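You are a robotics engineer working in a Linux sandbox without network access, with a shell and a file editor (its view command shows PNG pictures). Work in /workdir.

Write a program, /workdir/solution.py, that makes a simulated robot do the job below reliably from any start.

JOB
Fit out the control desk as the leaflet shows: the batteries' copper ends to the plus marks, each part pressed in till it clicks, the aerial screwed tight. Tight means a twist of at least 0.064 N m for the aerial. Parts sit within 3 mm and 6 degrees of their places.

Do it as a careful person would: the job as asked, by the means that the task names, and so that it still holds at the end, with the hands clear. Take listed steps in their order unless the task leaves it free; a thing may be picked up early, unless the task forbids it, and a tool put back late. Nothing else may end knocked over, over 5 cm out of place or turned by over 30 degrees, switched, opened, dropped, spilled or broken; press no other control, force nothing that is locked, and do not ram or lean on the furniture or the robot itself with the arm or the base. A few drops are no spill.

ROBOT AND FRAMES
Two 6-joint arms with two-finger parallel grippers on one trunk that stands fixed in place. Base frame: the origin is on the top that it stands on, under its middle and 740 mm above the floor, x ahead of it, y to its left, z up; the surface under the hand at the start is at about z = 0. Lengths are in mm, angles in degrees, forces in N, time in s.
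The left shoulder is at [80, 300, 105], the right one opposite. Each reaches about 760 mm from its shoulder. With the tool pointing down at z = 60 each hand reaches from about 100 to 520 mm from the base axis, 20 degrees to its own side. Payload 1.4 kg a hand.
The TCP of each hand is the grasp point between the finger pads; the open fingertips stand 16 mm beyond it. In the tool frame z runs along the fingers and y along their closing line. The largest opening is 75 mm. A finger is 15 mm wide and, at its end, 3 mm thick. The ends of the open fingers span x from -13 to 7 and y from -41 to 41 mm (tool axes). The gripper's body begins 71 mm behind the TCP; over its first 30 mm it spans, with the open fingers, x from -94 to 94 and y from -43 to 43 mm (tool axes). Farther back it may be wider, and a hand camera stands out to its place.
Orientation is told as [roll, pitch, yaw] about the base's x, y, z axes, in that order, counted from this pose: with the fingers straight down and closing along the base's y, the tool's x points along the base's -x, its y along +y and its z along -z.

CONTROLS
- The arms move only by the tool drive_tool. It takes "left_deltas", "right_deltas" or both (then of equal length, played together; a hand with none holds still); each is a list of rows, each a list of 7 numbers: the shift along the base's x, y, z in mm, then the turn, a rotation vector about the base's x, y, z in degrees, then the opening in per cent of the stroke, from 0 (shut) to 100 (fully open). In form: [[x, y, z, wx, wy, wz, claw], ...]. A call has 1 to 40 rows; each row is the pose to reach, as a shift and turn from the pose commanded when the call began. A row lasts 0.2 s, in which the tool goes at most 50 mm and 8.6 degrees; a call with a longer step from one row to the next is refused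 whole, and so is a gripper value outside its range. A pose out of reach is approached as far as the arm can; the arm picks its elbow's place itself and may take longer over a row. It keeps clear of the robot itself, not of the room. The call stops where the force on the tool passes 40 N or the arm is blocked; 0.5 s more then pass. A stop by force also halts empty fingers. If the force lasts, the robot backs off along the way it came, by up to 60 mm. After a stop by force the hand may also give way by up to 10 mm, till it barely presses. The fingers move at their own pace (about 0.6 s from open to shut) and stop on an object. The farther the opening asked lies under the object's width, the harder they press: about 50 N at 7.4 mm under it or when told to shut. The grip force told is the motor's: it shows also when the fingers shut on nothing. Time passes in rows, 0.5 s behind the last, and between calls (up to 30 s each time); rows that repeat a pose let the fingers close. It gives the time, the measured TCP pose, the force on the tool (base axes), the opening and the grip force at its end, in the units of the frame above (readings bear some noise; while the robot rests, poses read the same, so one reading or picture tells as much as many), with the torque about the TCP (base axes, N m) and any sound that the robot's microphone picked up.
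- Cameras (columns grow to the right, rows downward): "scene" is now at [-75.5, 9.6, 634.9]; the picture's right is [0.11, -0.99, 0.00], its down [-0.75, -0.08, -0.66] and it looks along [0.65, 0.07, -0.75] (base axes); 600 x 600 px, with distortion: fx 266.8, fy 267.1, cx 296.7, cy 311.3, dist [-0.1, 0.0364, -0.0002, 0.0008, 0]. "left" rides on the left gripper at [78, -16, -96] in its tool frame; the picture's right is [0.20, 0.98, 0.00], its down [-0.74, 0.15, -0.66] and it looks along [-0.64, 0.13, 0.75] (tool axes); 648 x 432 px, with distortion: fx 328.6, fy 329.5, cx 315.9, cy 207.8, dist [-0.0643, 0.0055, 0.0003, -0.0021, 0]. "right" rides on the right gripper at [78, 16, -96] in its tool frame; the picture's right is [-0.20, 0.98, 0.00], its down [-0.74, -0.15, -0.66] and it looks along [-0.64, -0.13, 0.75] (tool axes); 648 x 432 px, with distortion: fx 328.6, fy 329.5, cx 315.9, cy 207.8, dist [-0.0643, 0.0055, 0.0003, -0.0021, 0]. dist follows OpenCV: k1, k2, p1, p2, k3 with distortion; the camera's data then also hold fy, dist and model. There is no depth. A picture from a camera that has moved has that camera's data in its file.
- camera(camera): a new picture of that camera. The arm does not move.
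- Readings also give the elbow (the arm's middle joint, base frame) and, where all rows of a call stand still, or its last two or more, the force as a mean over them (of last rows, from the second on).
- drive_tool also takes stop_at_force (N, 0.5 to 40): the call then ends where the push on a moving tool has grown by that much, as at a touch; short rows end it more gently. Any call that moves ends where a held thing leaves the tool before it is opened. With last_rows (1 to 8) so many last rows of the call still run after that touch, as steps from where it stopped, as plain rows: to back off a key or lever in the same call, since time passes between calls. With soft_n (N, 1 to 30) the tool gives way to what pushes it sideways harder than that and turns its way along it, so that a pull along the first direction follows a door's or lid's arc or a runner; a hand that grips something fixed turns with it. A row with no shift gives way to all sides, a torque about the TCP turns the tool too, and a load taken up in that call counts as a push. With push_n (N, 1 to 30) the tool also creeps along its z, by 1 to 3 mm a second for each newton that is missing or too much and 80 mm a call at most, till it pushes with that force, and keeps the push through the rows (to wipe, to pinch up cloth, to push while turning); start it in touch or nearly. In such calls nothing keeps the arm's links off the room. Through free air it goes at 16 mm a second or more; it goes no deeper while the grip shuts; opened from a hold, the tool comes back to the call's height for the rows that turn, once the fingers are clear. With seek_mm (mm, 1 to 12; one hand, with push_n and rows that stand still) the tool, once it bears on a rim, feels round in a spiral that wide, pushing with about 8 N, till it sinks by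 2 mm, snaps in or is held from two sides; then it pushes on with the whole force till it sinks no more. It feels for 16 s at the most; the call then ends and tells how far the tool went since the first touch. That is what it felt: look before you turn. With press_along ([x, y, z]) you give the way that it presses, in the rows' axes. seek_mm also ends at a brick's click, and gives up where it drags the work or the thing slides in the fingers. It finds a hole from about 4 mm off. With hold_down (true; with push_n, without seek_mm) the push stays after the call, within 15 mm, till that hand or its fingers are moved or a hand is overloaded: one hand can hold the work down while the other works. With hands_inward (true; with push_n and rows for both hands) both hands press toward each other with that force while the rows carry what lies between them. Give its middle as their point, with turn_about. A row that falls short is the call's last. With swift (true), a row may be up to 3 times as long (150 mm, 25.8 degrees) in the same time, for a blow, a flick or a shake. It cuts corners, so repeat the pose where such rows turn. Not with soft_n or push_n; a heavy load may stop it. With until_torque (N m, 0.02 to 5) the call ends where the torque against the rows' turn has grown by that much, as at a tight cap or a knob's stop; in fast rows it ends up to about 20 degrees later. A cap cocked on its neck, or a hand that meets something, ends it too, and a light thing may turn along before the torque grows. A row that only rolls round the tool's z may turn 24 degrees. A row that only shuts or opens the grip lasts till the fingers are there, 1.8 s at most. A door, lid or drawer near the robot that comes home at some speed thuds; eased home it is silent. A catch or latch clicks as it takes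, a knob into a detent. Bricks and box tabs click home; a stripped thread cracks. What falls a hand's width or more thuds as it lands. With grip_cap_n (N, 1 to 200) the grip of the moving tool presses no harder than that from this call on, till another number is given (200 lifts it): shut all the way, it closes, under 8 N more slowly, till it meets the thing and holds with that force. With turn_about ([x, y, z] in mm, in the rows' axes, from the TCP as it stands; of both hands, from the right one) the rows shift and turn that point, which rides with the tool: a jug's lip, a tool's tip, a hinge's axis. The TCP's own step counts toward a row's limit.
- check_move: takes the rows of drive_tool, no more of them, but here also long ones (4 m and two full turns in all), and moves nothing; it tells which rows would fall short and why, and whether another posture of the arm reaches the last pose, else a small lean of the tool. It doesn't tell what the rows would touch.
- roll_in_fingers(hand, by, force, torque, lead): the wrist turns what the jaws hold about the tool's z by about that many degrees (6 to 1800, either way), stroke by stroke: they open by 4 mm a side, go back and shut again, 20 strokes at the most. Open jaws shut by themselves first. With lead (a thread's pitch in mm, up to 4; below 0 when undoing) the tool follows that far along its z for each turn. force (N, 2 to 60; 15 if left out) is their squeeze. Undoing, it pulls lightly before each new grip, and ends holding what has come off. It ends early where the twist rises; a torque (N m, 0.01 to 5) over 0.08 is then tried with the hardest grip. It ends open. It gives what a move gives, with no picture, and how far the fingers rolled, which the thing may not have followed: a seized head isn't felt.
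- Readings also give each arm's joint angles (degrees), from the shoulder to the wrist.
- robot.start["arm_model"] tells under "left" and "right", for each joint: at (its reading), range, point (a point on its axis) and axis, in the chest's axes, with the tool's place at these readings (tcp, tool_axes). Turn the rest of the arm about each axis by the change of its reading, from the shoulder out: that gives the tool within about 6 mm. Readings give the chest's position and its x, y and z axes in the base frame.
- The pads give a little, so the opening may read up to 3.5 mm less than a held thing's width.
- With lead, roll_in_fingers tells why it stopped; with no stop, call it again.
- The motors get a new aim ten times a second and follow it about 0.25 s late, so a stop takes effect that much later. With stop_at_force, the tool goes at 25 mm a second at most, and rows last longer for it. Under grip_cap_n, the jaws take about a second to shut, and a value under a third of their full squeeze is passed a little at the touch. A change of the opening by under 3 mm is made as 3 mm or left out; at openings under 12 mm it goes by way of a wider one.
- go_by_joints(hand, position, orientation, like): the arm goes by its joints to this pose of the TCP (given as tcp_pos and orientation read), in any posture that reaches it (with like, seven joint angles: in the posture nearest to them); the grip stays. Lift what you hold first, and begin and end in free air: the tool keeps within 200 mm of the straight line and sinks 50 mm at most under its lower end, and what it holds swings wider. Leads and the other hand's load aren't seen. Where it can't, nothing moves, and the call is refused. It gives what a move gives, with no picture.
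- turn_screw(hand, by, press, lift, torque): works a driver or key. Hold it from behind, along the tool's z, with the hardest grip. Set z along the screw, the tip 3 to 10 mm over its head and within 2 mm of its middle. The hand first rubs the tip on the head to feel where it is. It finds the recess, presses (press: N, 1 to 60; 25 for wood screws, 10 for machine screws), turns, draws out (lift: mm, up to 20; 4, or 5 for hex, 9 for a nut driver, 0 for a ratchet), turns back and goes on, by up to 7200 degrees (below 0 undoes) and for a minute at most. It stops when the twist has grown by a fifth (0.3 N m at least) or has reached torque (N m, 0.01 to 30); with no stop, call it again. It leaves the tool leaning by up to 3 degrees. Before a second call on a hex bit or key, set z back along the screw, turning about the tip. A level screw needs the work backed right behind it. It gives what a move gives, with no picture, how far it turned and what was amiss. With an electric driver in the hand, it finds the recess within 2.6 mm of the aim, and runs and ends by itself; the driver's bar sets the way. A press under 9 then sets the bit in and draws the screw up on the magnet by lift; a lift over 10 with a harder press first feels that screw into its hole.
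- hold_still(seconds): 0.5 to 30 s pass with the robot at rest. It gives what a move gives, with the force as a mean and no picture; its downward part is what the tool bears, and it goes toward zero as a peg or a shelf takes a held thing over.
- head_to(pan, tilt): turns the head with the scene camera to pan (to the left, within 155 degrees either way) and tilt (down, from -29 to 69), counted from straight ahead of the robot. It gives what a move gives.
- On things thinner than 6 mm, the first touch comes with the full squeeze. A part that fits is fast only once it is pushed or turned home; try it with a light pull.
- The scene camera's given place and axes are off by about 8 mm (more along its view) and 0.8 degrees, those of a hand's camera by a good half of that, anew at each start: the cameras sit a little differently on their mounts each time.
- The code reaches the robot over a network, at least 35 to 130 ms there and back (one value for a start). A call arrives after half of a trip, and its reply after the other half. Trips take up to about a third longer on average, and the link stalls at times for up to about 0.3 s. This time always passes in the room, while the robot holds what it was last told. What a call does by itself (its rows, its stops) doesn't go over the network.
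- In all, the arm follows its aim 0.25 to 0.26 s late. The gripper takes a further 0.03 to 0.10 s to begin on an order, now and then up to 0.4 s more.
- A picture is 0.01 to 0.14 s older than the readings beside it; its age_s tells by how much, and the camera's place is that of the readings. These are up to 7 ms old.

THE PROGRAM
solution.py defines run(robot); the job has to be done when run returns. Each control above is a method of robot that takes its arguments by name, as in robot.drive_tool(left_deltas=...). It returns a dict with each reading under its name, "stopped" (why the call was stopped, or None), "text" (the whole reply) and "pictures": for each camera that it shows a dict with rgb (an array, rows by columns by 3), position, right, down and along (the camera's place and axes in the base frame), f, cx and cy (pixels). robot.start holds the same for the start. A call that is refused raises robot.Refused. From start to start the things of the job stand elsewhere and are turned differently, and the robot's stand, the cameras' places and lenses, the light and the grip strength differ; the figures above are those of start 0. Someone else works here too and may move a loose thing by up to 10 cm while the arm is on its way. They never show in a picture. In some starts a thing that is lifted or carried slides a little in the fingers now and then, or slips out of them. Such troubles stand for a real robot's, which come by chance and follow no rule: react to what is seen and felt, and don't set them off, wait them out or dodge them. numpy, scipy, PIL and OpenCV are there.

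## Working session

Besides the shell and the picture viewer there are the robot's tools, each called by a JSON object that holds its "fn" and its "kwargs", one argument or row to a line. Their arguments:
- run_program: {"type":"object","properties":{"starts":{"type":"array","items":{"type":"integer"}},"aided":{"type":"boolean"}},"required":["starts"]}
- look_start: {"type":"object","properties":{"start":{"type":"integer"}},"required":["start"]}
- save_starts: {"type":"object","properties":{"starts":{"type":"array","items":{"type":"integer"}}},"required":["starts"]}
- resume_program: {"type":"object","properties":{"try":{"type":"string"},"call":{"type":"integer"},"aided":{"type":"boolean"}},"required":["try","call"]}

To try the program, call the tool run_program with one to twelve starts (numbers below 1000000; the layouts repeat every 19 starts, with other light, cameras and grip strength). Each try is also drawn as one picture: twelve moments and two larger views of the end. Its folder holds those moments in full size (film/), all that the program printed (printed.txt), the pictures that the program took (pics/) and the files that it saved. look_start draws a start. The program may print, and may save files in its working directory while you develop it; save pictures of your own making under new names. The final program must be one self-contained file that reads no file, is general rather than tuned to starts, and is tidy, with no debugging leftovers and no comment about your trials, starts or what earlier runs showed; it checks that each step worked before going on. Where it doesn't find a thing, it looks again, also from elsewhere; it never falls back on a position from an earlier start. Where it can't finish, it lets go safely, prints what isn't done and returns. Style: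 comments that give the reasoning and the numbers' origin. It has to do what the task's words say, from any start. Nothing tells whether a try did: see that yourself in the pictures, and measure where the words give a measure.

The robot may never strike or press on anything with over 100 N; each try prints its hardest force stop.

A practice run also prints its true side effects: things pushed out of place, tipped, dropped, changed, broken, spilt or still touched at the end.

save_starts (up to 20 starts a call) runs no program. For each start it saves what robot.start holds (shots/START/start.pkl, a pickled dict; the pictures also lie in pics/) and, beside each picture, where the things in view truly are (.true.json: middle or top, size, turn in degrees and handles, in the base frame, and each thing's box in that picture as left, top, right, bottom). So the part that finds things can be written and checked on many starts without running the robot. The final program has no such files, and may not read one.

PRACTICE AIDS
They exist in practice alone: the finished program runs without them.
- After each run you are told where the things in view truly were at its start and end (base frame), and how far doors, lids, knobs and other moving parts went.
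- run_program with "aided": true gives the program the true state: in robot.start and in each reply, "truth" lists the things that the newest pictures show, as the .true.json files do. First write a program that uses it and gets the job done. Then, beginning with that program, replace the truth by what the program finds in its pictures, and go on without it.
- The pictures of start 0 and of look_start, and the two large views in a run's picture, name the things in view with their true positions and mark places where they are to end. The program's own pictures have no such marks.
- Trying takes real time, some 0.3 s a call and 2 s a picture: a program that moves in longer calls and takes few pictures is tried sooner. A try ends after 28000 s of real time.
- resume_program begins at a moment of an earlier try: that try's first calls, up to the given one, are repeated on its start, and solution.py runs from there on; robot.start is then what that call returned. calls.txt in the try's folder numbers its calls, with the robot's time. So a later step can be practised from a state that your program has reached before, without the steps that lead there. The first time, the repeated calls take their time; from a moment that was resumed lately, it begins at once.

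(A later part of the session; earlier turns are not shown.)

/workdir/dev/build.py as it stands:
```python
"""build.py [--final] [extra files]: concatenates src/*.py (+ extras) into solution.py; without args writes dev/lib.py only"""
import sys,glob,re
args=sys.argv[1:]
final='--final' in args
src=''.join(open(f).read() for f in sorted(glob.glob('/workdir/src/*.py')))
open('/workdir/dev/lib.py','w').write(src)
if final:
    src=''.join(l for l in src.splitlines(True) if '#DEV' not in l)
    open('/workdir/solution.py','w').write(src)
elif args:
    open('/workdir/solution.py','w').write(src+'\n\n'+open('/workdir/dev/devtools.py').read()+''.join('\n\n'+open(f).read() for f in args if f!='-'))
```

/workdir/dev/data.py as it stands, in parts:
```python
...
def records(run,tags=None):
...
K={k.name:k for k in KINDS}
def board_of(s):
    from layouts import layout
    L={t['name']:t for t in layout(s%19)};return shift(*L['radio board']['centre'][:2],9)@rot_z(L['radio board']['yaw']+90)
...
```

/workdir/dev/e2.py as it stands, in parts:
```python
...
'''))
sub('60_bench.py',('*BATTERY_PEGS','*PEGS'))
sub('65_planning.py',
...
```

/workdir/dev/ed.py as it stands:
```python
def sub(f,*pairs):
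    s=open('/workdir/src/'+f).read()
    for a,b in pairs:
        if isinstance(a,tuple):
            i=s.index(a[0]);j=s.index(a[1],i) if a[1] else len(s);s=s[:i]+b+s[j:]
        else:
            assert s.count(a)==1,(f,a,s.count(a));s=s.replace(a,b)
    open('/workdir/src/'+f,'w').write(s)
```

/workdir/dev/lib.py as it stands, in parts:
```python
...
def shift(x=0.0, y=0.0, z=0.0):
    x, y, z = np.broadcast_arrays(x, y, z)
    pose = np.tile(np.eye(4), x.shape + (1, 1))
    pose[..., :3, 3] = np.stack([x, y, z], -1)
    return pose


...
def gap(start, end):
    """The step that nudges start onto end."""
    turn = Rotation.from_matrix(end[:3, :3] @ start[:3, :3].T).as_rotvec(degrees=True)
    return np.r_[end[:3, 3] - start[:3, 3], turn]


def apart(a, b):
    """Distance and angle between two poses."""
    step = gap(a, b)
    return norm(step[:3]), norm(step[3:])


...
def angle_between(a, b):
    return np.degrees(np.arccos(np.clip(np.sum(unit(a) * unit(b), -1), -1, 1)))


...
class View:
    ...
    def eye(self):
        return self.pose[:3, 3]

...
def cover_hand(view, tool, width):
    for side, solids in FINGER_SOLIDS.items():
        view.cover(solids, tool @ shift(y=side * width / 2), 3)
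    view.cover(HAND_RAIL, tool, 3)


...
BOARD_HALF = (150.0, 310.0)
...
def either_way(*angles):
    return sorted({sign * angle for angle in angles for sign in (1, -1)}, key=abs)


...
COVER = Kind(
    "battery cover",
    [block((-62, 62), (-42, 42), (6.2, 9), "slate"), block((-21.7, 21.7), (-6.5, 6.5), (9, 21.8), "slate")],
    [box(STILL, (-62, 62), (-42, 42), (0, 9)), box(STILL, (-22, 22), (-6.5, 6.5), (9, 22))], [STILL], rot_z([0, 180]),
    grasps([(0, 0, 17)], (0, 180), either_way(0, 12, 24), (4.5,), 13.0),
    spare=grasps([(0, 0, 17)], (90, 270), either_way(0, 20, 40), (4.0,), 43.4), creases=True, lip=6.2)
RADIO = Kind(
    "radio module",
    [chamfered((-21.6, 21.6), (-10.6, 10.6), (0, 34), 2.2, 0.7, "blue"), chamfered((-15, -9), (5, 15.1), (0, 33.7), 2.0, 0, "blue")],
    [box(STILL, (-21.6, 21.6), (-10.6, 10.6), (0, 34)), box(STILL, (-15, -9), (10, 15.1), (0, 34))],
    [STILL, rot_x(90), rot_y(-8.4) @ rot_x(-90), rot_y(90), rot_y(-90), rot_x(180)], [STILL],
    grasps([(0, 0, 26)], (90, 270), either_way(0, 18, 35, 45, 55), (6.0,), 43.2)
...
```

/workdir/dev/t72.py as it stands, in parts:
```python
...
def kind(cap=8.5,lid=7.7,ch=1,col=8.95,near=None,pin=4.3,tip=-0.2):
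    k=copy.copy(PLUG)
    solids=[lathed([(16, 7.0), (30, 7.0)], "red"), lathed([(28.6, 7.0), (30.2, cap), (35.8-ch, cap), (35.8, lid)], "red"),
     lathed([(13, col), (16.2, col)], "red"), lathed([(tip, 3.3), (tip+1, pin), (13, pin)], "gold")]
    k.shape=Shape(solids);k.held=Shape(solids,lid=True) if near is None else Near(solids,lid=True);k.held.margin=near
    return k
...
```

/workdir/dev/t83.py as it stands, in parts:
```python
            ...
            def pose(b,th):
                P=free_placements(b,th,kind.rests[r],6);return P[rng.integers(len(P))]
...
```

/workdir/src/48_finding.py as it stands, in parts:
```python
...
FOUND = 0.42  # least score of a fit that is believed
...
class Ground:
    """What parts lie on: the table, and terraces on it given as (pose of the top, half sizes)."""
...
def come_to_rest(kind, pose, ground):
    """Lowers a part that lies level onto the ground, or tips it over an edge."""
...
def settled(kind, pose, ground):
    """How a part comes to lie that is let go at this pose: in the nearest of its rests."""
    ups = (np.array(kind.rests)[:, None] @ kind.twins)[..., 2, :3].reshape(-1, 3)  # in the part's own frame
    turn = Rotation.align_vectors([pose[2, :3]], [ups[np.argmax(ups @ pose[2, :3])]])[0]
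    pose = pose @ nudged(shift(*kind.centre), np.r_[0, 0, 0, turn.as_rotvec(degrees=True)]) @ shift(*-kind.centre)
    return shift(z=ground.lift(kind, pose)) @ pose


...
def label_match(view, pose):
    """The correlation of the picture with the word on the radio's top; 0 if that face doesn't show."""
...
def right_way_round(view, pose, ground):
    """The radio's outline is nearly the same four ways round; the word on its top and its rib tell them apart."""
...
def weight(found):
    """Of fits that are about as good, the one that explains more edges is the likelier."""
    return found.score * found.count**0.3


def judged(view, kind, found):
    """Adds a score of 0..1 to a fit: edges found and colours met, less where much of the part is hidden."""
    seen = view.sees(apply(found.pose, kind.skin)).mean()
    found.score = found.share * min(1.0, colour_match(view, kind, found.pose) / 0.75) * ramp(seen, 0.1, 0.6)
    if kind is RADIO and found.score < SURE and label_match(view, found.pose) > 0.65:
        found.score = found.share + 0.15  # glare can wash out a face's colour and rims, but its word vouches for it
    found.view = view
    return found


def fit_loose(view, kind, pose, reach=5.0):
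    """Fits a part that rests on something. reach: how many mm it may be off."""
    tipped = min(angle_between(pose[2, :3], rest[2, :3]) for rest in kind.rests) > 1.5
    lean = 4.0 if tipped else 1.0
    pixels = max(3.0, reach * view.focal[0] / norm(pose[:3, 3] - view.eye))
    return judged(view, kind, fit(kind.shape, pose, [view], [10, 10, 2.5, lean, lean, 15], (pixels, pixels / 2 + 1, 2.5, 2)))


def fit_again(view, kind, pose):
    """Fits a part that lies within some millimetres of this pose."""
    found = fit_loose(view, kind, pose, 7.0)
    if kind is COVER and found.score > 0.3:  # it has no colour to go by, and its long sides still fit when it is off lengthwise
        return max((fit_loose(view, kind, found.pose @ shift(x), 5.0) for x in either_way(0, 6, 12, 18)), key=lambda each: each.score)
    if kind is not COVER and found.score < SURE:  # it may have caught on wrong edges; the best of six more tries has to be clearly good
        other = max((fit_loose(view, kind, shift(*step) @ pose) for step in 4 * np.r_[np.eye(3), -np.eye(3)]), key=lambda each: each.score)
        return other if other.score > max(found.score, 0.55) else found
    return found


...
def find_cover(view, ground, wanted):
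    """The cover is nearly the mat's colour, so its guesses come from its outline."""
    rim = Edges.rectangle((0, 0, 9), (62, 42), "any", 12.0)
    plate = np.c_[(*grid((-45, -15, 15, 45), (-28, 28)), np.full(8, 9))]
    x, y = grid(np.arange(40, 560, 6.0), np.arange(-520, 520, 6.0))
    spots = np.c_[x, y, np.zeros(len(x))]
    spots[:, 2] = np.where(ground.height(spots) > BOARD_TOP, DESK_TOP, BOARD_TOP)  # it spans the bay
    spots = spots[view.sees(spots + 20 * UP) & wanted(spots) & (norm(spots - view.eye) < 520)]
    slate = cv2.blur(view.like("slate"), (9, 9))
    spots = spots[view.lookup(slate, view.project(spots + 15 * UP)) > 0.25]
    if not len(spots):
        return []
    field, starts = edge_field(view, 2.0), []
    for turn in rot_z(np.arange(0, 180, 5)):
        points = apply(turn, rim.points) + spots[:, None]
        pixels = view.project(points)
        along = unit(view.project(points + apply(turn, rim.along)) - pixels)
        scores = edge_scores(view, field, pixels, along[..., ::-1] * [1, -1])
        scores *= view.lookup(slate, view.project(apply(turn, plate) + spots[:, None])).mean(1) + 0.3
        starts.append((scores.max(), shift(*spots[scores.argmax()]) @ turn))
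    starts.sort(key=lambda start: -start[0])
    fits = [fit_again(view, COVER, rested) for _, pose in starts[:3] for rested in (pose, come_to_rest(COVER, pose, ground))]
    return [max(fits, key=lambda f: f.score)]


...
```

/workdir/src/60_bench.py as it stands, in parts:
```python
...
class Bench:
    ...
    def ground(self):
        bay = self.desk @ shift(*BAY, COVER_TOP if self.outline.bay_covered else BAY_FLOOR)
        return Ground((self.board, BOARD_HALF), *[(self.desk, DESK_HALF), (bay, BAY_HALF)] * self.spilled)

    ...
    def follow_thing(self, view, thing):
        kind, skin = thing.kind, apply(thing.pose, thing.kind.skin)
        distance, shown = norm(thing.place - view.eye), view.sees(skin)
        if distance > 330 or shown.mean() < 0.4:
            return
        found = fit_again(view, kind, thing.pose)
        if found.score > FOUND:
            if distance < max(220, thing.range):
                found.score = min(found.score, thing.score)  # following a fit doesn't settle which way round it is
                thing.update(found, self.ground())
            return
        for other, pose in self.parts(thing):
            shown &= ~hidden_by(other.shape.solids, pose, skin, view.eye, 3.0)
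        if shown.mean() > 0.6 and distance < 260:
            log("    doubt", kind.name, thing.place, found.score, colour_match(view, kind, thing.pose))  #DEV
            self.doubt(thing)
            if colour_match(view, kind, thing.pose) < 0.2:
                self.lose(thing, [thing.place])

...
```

View /workdir/v/a.png

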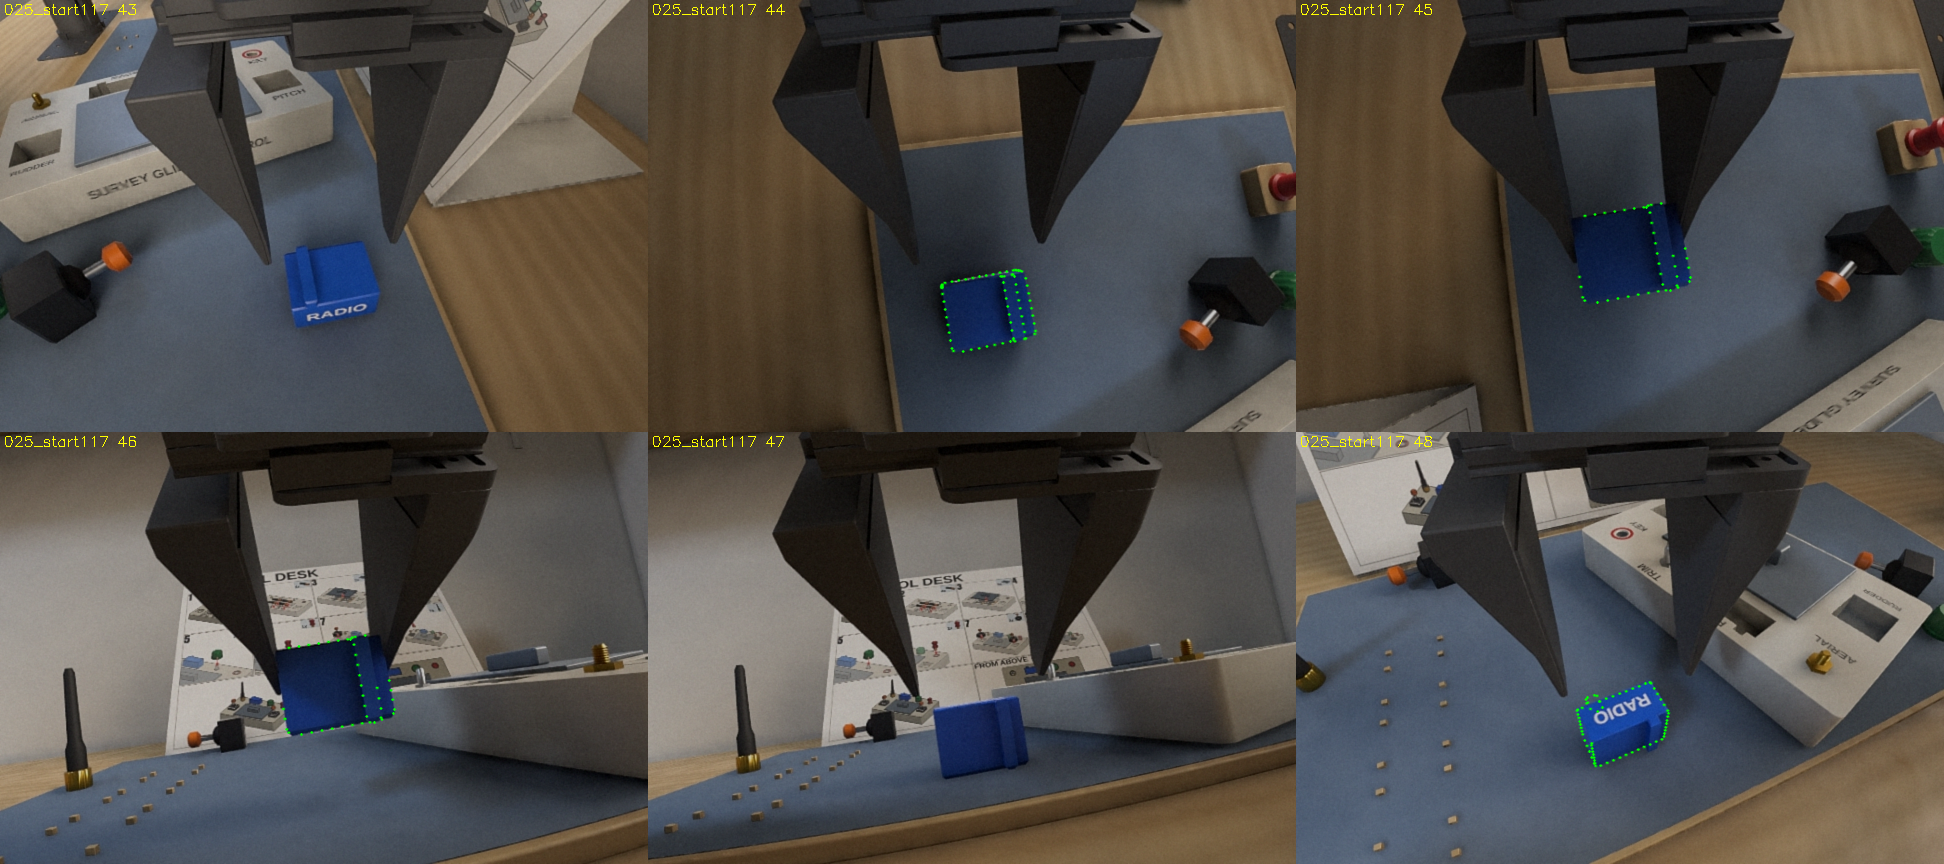

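```bash
cd /workdir/dev; cat > /tmp/e.py <<'E'
from ed import sub
sub('48_finding.py',
('''def fit_loose(view, kind, pose, reach=5.0):
    """Fits a part that rests on something. reach: how many mm it may be off."""
    tipped = min(angle_between(pose[2, :3], rest[2, :3]) for rest in kind.rests) > 1.5
    lean = 4.0 if tipped else 1.0
''','''def tipped(kind, pose):
    return min(angle_between(pose[2, :3], rest[2, :3]) for rest in kind.rests) > 1.5


def best_of(fits):
    return max(fits, key=lambda found: found.score)


def fit_loose(view, kind, pose, reach=5.0):
    """Fits a part that rests on something. reach: how many mm it may be off."""
    lean = 4.0 if tipped(kind, pose) else 1.0
'''),
('''max((fit_loose(view, kind, found.pose @ shift(x), 5.0) for x in either_way(0, 6, 12, 18)), key=lambda each: each.score)''',
 '''best_of(fit_loose(view, kind, found.pose @ shift(x)) for x in either_way(0, 6, 12, 18))'''),
('''max((fit_loose(view, kind, shift(*step) @ pose) for step in 4 * np.r_[np.eye(3), -np.eye(3)]), key=lambda each: each.score)''',
 '''best_of(fit_loose(view, kind, shift(*step) @ pose) for step in 4 * np.r_[np.eye(3), -np.eye(3)])'''),
('''    return found


def blobs''','''    return found


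def follow(view, kind, pose, ground):
    """Fits a part that is believed to lie at this pose, and sets right what an earlier picture may have got wrong."""
    found = fit_again(view, kind, pose)
    if tipped(kind, pose):
        found = best_of([found, fit_again(view, kind, settled(kind, pose, ground))])
    if kind is RADIO and found.score > FOUND and label_match(view, found.pose) < 0.5:
        turned = right_way_round(view, found.pose, ground)
        return turned if label_match(view, turned.pose) > 0.5 else found
    return found


def blobs'''),
('''    fits = [fit_again(view, COVER, rested) for _, pose in starts[:3] for rested in (pose, come_to_rest(COVER, pose, ground))]
    return [max(fits, key=lambda f: f.score)]
''','''    return [best_of(fit_again(view, COVER, rested) for _, pose in starts[:3] for rested in (pose, come_to_rest(COVER, pose, ground)))]
'''))
sub('60_bench.py',('found = fit_again(view, kind, thing.pose)','found = follow(view, kind, thing.pose, self.ground())'))
E
PYTHONPATH=.:$PYTHONPATH python3 /tmp/e.py; python3 build.py; cat > t91.py <<'E'
# all hovers of some runs: what does follow() do, starting from the kept pose?
from data import *
import time,collections
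C=collections.Counter()
for run in sorted(os.listdir('../runs')):
    if run[:3] not in sys.argv[1:]: continue
    G=Ground((board_of(int(run.split('start')[1])),BOARD_HALF))
    for t,k in records(run,['hover']):
        v=k['view'];cover_hand(v,k['tool'],k['width']);kind=K[k['kind']];P=k['pose']
        a=fit_loose(v,kind,P,7.0);f=follow(v,kind,P,G);mm,deg=apart(a.pose,f.pose)
        C[kind.name,'<.42' if f.score<.42 else '<.6' if f.score<.6 else 'ok']+=1
        if (mm>3 or deg>4) and f.score>.42: print(run,v.n,kind.name[:8],'%.2f -> %.2f'%(a.score,f.score),gap(a.pose,f.pose),'tipped'*int(tipped(kind,P)),flush=True)
print(sorted(C.items()))
E
python3 t91.py 025 024
```

```text
024_start102 43 battery 0.51 -> 0.78 [-2.3  0.9 -0.2 -0.5  0.2  7.7] 
024_start108 26 battery 0.53 -> 0.80 [2.5 3.6 2.5 0.2 1.  1.1] 
024_start109 126 aerial 0.53 -> 0.70 [-2.9 -0.2 -0.7 -0.1  2.3 -5. ] 
024_start92 100 aerial 0.58 -> 0.69 [  0.1   0.1  -0.1  -0.3  -0.  -18.3] 
024_start96 102 joystick 0.55 -> 0.65 [ 2.8  1.1  2.5  1.2 -3.   1.5] tipped
024_start99 99 aerial 0.52 -> 0.66 [-4.2  0.7  0.4  0.4  2.5 -2.5] 
025_start108 46 radio mo 0.18 -> 0.61 [ 1.9 18.8  7.6 -0.1 -0.5  2.2] 
025_start108 49 radio mo 0.48 -> 0.70 [-4.3  0.6  2.1  0.1  0.5 -8. ] 
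025_start108 100 joystick 0.63 -> 0.77 [-9.3 -1.6 -5.1 -2.4 13.1 -0.5] tipped
025_start108 117 aerial 0.66 -> 0.70 [ 0.  -0.1  0.4 -0.2 -0.2 -5.2] tipped
025_start111 46 radio mo 0.55 -> 0.69 [ -6.2   3.2  -1.2 -11.6   4.  -15.5] tipped
025_start111 48 radio mo 0.23 -> 0.68 [-1.4 20.   7.1 -0.4 -0.8  5.2] 
025_start111 54 radio mo 0.21 -> 0.69 [-0.2 17.1  6.5 -0.6 -0.5  4.2] 
025_start112 45 radio mo 0.56 -> 0.72 [-2.6  1.1  0.8 -1.5 -0.4 -4.8] tipped
025_start112 53 radio mo 0.15 -> 0.71 [-3.  15.7  6.4 -0.6 -0.3  0.1] 
025_start112 65 radio mo 0.17 -> 0.72 [ 0.8 13.8  5.6 -0.7 -0.5  5. ] 
025_start112 77 radio mo 0.26 -> 0.67 [-3.3 10.6  5.  -0.5  0.1 -7.4] 
025_start112 140 aerial 0.57 -> 0.64 [  1.4   0.3   0.8  -0.2  -1.1 -21.5] 
025_start113 53 radio mo 0.56 -> 0.91 [-5.8  1.8 -6.5  3.3 -4.9 -0.4] tipped
025_start114 34 battery  0.62 -> 0.94 [ -1.   -9.  -21.4 -10.3  15.9   2.2] tipped
025_start114 35 battery  0.55 -> 0.86 [ -0.7 -14.5 -22.6 -10.6  16.1   2.3] tipped
025_start117 48 radio mo 0.72 -> 0.87 [  0.1  -0.1  -0.1   0.2  -2.6 179.8] 
025_start118 87 joystick 0.73 -> 0.84 [ 0.2  0.8  3.5  3.8 -2.   0.5] tipped
025_start119 81 joystick 0.62 -> 0.72 [ 1.2 -1.   3.  -2.7 -3.   0.5] tipped
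025_start120 36 battery 0.44 -> 0.73 [-2.6  1.3 -1.7 -0.1  0.  -6.7] 
025_start120 120 aerial 0.68 -> 0.68 [-0.1 -0.2  0.9  0.1 -0.4  4.3] tipped
[(('aerial', 'ok'), 23), (('arming plug', '<.42'), 1), (('arming plug', '<.6'), 6), (('arming plug', 'ok'), 25), (('battery', '<.42'), 21), (('battery', '<.6'), 1), (('battery', 'ok'), 115), (('battery cover', 'ok'), 26), (('joystick module', '<.42'), 2), (('joystick module', '<.6'), 1), (('joystick module', 'ok'), 110), (('radio module', '<.42'), 1), (('radio module', 'ok'), 75), (('trim knob', 'ok'), 23)]
```

```bash
cd /workdir/dev; grep -n "batter\| pic" ../runs/025_start120/dev.txt | awk -F: '($1>50 && $1<300)' | grep -v "pic" | cut -c1-150; sed -n 255,290p ../runs/025_start120/dev.txt | cut -c1-150; grep -n "SETBACK" -B3 ../runs/025_start119/dev.txt | grep "PLAN\|check" | cut -c1-220
```

```text
55:    doubt battery [147.9 153.1   6.8] 0.0 0.03
56:    found battery [253.1 190.7  14.9] up [-0. -0.  1.] 0.89 ['battery']
57:    found battery [ 93.5 136.    4.7] up [ 0. -0.  1.] 0.92 []
58:SETBACK the battery isn't as it was last seen
62:    found battery [254.  190.5  15.1] up [-0. -0.  1.] 0.98 ['battery']
75:    found battery [ 97.5 135.    6.2] up [ 0. -0.  1.] 0.95 ['battery']
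76:PLAN battery [257.6 191.7  15.8] left 0 43.63 False
92:PLAN battery [457.9  56.2  15.8] left 2 45.43 False
96:   hover battery [456.9  55.   16. ] moved [1.6 0.5] cost 35.15 score 0.99 rise 0.46
154:PLAN battery [257.6 191.7  15.8] left 0 48.98 False
158:    doubt battery [257.6 191.7  15.8] 0.37 0.74
159:    found battery [255.  190.4  16.2] up [0. 0. 1.] 0.45 ['battery']
160:   hover battery [255.  190.4  15.8] moved [2.8 7.2] cost 38.89 score 0.45 rise 0.34
212:PLAN battery [ 92.5 134.4   6.8] left 1 72.52 False
217:   hover battery [ 93.3 134.5   6.8] moved [0.8 0.3] cost 45.27 score 0.95 rise -0.8
276:SETBACK no battery is found that can be taken
286:    found battery [456.8 180.   12.8] up [0. 0. 1.] 0.96 []
287:PLAN battery [456.8 180.   15.8] left 0 29.37 False
290:   hover battery [459.8 181.6  15.9] moved [3.3 0.1] cost 15.37 score 0.96 rise -0.51
  #174 drive l 4r [ -4.8  -7.9 -18.1  -2.2   1.9   0.6   0. ] t 319.8 [291.   19.1  43.7] [  8.9  11.3 -85.3] [ 1.9 -1.3 12.1] 12.8 !! heard: snap
  #175 drive l 5r [10.3 18.3 31.8  4.9 -4.3 -1.4  0. ] t 321.4 [292.3  21.1  45.8] [  9.4  11.9 -85.3] [-0.8  0.2  1.4] 12.8
  #176 drive l 4r [ 1.1  2.1  6.3  0.5 -0.5 -0.2  0. ] t 322.8 [292.5  21.4  46.2] [  9.5  12.  -85.3] [-1.1  1.  -0.8] 12.8
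  #177 drive l 1r [ 0.3  0.8  0.4 -0.3  0.1  0.2  0. ] t 323.6 [292.8  22.1  46.3] [  9.4  12.1 -85.2] [-2.   1.2 -1.6] 12.8
  #178 drive l 1r [ 0.   0.   0.   0.   0.   0.  29.7] t 324.6 [293.6  20.7  47.9] [  9.6  11.9 -85.2] [-0.1  0.   0.3] 22.7
  #179 drive l 5r [-6.2 -9.2 43.6 -0.  -0.  -0.  29.7] t 326.1 [287.9  14.1  90.9] [  9.6  12.1 -85.3] [-0.4  0.3 -1.3] 22.7
  #180 pic 49 left
   desk [-1.5  1.2  1.7  0.5  0.1 -0.2] 0.89 192.51
   seated [-0.  -0.4 -2.9 -0.3 -0.   0.5] 0.8 0.96
  #181 drive l 17r [ -2.8 392.  320.7 -50.1 -65.2  89.5  29.7] t 331.2 [285.7 407.  411.4] [  0.8 -59.6  24.5] [ 1.2 -1.7  1. ] 22.7
  #182 drive r 9r [ -74.7  -25.8 -252.2   13.4   56.    22.6  100. ] t 334.1 [ 207.8 -432.5  160.2] [ 0.  -3.1 -0.5] [-0.7 -0.3  1.2] 75.1
  #183 pic 50 right
  #184 drive r 18r [130.  286.5  -1.7 -27.7   8.1 132.5 100. ] t 339.5 [ 337.2 -145.2  155.8] [ -2.1  19.6 133.3] [1.1 1.  1.7] 75.1
  #185 pic 51 right
  #186 drive r 21r [  -4.2  -66.8    0.6   26.9  -14.5 -161.6  100. ] t 345.7 [ 333.7 -210.   156.3] [  1.3  -1.4 -29.5] [-5.6 -1.  -3.4] 75.1
  #187 drive r 2r [ 10.9  -3.3   4.    2.2   0.6 -15.6 100. ] t 346.8 [ 344.7 -212.4  161.9] [  2.9   0.4 -45.2] [4.2 0.4 1. ] 75.1
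  #188 pic 52 right
  #189 drive r 18r [-139.7 -222.7    3.8   28.8   -9.7 -131.5  100. ] t 352.4 [ 205.1 -438.3  165.7] [   1.2   24.4 -179.6] [ 0.9 -0.1  2.1] 75.1
  #190 pic 53 right
  #191 drive r 12r [ -2.6 291.5   0.2   0.1   0.1  90.  100. ] t 356.2 [ 202.5 -146.8  164.6] [  0.7  24.6 -90.2] [-0.8 -1.2 -3.1] 75.1
  #192 pic 54 right
SETBACK no battery is found that can be taken
  #193 drive r 1r [  0.   0.   0.  -0.  -0.   0. 100.] t 359.3 [ 202.7 -146.9  164.6] [  0.7  24.6 -90.2] [-0.3 -0.6 -1.1] 75.1
  #194 pic 55 right
  #195 drive r 12r [ 68.6   3.   -4.9 -18.3 -21.1  87.3 100. ] t 363.5 [ 270.5 -143.5  159.9] [ 3.1 -0.5 -1. ] [-3.2 -2.6 -3.9] 75.1
  #196 pic 56 right
  #197 drive r 7r [   4.8 -213.9   -2.    -2.    -3.4   44.9  100. ] t 366.4 [ 275.2 -356.   159.8] [-0.3 -3.  44.4] [-1.   0.5 -1. ] 75.1
  #198 pic 57 right
  #199 drive r 12r [  6.8 -48.6 252.2  10.3 -59.6 -63.1 100. ] t 370.2 [ 286.7 -406.   407.8] [ -0.1 -59.5 -24.6] [-0.6  0.5 -3.4] 75.1
  #200 drive l 15r [ -10.8 -178.8 -251.5  -72.8   45.    57.5  100. ] t 374.2 [273.4 229.1 160. ] [ 1.9 20.8 94.2] [-2.8 -0.2 -0.7] 74.5
  #201 pic 58 left
    found battery [456.8 180.   12.8] up [0. 0. 1.] 0.96 []
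PLAN battery [456.8 180.   15.8] left 0 29.37 False
  #202 drive l 6r [187.7 -37.9 -86.9  22.3   1.3   7.7  29.3] t 377.0 [459.3 187.8  73.8] [  0.   -0.9 101.8] [-5.3  0.8 -2. ] 21.4
  #203 pic 59 left
   hover battery [459.8 181.6  15.9] moved [3.3 0.1] cost 15.37 score 0.96 rise -0.51
238-PLAN battery [196.4 208.9  16. ] left 0 16.32 False
239-  #156 check l 29r [ -70.5  -81.7  -98.8   25.2   23.7 -161.5  100. ] t None !! left hand would fall short: row 24, 25, 26, 27, 28, 29 (row 24: joint 4, 6 at its end (1 is at the shoulder); short by 2.0 mm and 121.0 
241-PLAN battery [196.4 208.9  16. ] left 2 29.4 False
242-  #157 check l 29r [ -72.2  -85.4  -98.9   35.1   36.7 -157.5  100. ] t None !! left hand would fall short: row 24, 25, 26, 27, 28, 29 (row 24: joint 4 at its end (1 is at the shoulder); short by 2.0 mm and 138.0 deg
244-PLAN battery [196.4 208.9  16. ] left 0 42.17 False
245-  #158 check l 28r [ -69.1  -82.7  -99.9   16.2   30.8 -163.   100. ] t None !! left hand would fall short: row 24, 25, 26, 27, 28 (row 24: joint 6 at its end (1 is at the shoulder); short by 3.0 mm and 127.0 degrees
247-PLAN battery [196.4 208.9  16. ] left 0 48.39 False
248-  #159 check l 30r [ -72.1  -80.6  -98.    34.    16.7 -159.3  100. ] t None !! left hand would fall short: row 26, 27, 28, 29, 30 (row 26: the arm would meet the robot's body; short by 3.0 mm and 158.0 degrees; anot
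493-PLAN arming plug [ 168.5 -345.6   17.9] right 23 130.76 True
494-  #324 check r 30r [ -88.1 -325.7  -54.4   -1.2    0.1  140.6   45.1] t None !! right hand would fall short: row 23 (row 23: joint 6 at its end (1 is at the shoulder); short by 6.0 mm and 220.0 degrees; another postu
496-PLAN arming plug [ 168.5 -345.6   17.9] right 23 138.95 True
497-  #325 check r 30r [ -87.1 -328.4  -56.    14.4  -11.6  139.6   45.1] t None !! right hand would fall short: row 23 (row 23: joint 6 at its end (1 is at the shoulder); short by 6.0 mm and 222.0 degrees; another postu
```

```bash
cd /workdir/dev; python3 build.py --final; python3 chk.py ../solution.py; wc ../solution.py; ls ../src ../runs | head -80
```

```text
undefined []
unused ['run']
unused attrs []
edges ['eye']
long lines []
  2717  17270 138027 ../solution.py
../runs:
002_start1
003_start12
004_start12
005_start12
006_start10
006_start18
006_start25
006_start6
007_start26
007_start6
008_start13
008_start18
008_start6
008_start7
009_start12
009_start6
010_start0
010_start5
011_start2
011_start4
012_start2
012_start4
013_start0
013_start13
013_start4
013_start7
014_start13
014_start2
014_start4
015_start0
015_start11
015_start5
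016_start19
016_start20
016_start22
016_start23
016_start27
016_start31
017_start22
017_start23
017_start37
018_start40
018_start43
018_start44
018_start45
018_start47
018_start48
018_start49
018_start51
018_start53
018_start54
018_start55
018_start56
019_start57
019_start58
019_start60
019_start61
019_start63
019_start65
019_start67
019_start68
019_start69
019_start71
019_start74
019_start75
020_start57
020_start58
020_start61
020_start67
020_start68
020_start69
021_start76
021_start77
021_start78
021_start79
021_start80
021_start81
021_start82
021_start83
```

```bash
cd /workdir; cp solution.py dev/final_candidate_026.py; grep -n -i -E "DEV|trial|start [0-9]|run [0-9]|earlier run|open\(|pickle|truth" solution.py | head; sed -n 1,60p solution.py
```

```text
514:    six standard deviations (shift, turn; base axes) or an information matrix.
"""Fits out the control desk: four batteries, their cover, the radio module, the trim knob, the arming plug,
two joystick modules and the aerial, in the leaflet's order.

The arms' readings are some millimetres and degrees off, far more than the sockets allow. So:
- the scene camera only gives the rough lie of the board and the desk;
- each hand is calibrated on the desk, and the hands' cameras find the parts by fitting their outlines;
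- a held part and its socket are measured in one and the same picture, and the rest is done by touch;
- a part counts as fitted when it has clicked (the aerial: when the twist stops the wrist) and is seen in its seat.
Whatever goes wrong is a Setback, after which the next move is planned anew from what is seen.
"""

import copy
import itertools
from contextlib import contextmanager, suppress
from functools import cached_property

import cv2
import numpy as np
from scipy.spatial import ConvexHull
from scipy.spatial.transform import Rotation

cv2.setNumThreads(1)

# ---------------------------------------------------------------------------
# Poses (4 x 4 matrices, mm and degrees; most helpers take stacks of them)
# ---------------------------------------------------------------------------

UP = np.array([0.0, 0.0, 1.0])


def shift(x=0.0, y=0.0, z=0.0):
    x, y, z = np.broadcast_arrays(x, y, z)
    pose = np.tile(np.eye(4), x.shape + (1, 1))
    pose[..., :3, 3] = np.stack([x, y, z], -1)
    return pose


def _turn(angle, i, j):
    angle = np.radians(np.asarray(angle, float))
    pose = np.tile(np.eye(4), angle.shape + (1, 1))
    pose[..., i, i] = pose[..., j, j] = np.cos(angle)
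    pose[..., j, i] = np.sin(angle)
    pose[..., i, j] = -np.sin(angle)
    return pose


def rot_x(angle):
    return _turn(angle, 1, 2)


def rot_y(angle):
    return _turn(angle, 2, 0)


def rot_z(angle):
    return _turn(angle, 0, 1)


def inverse(pose):
    out = np.zeros_like(pose)
```

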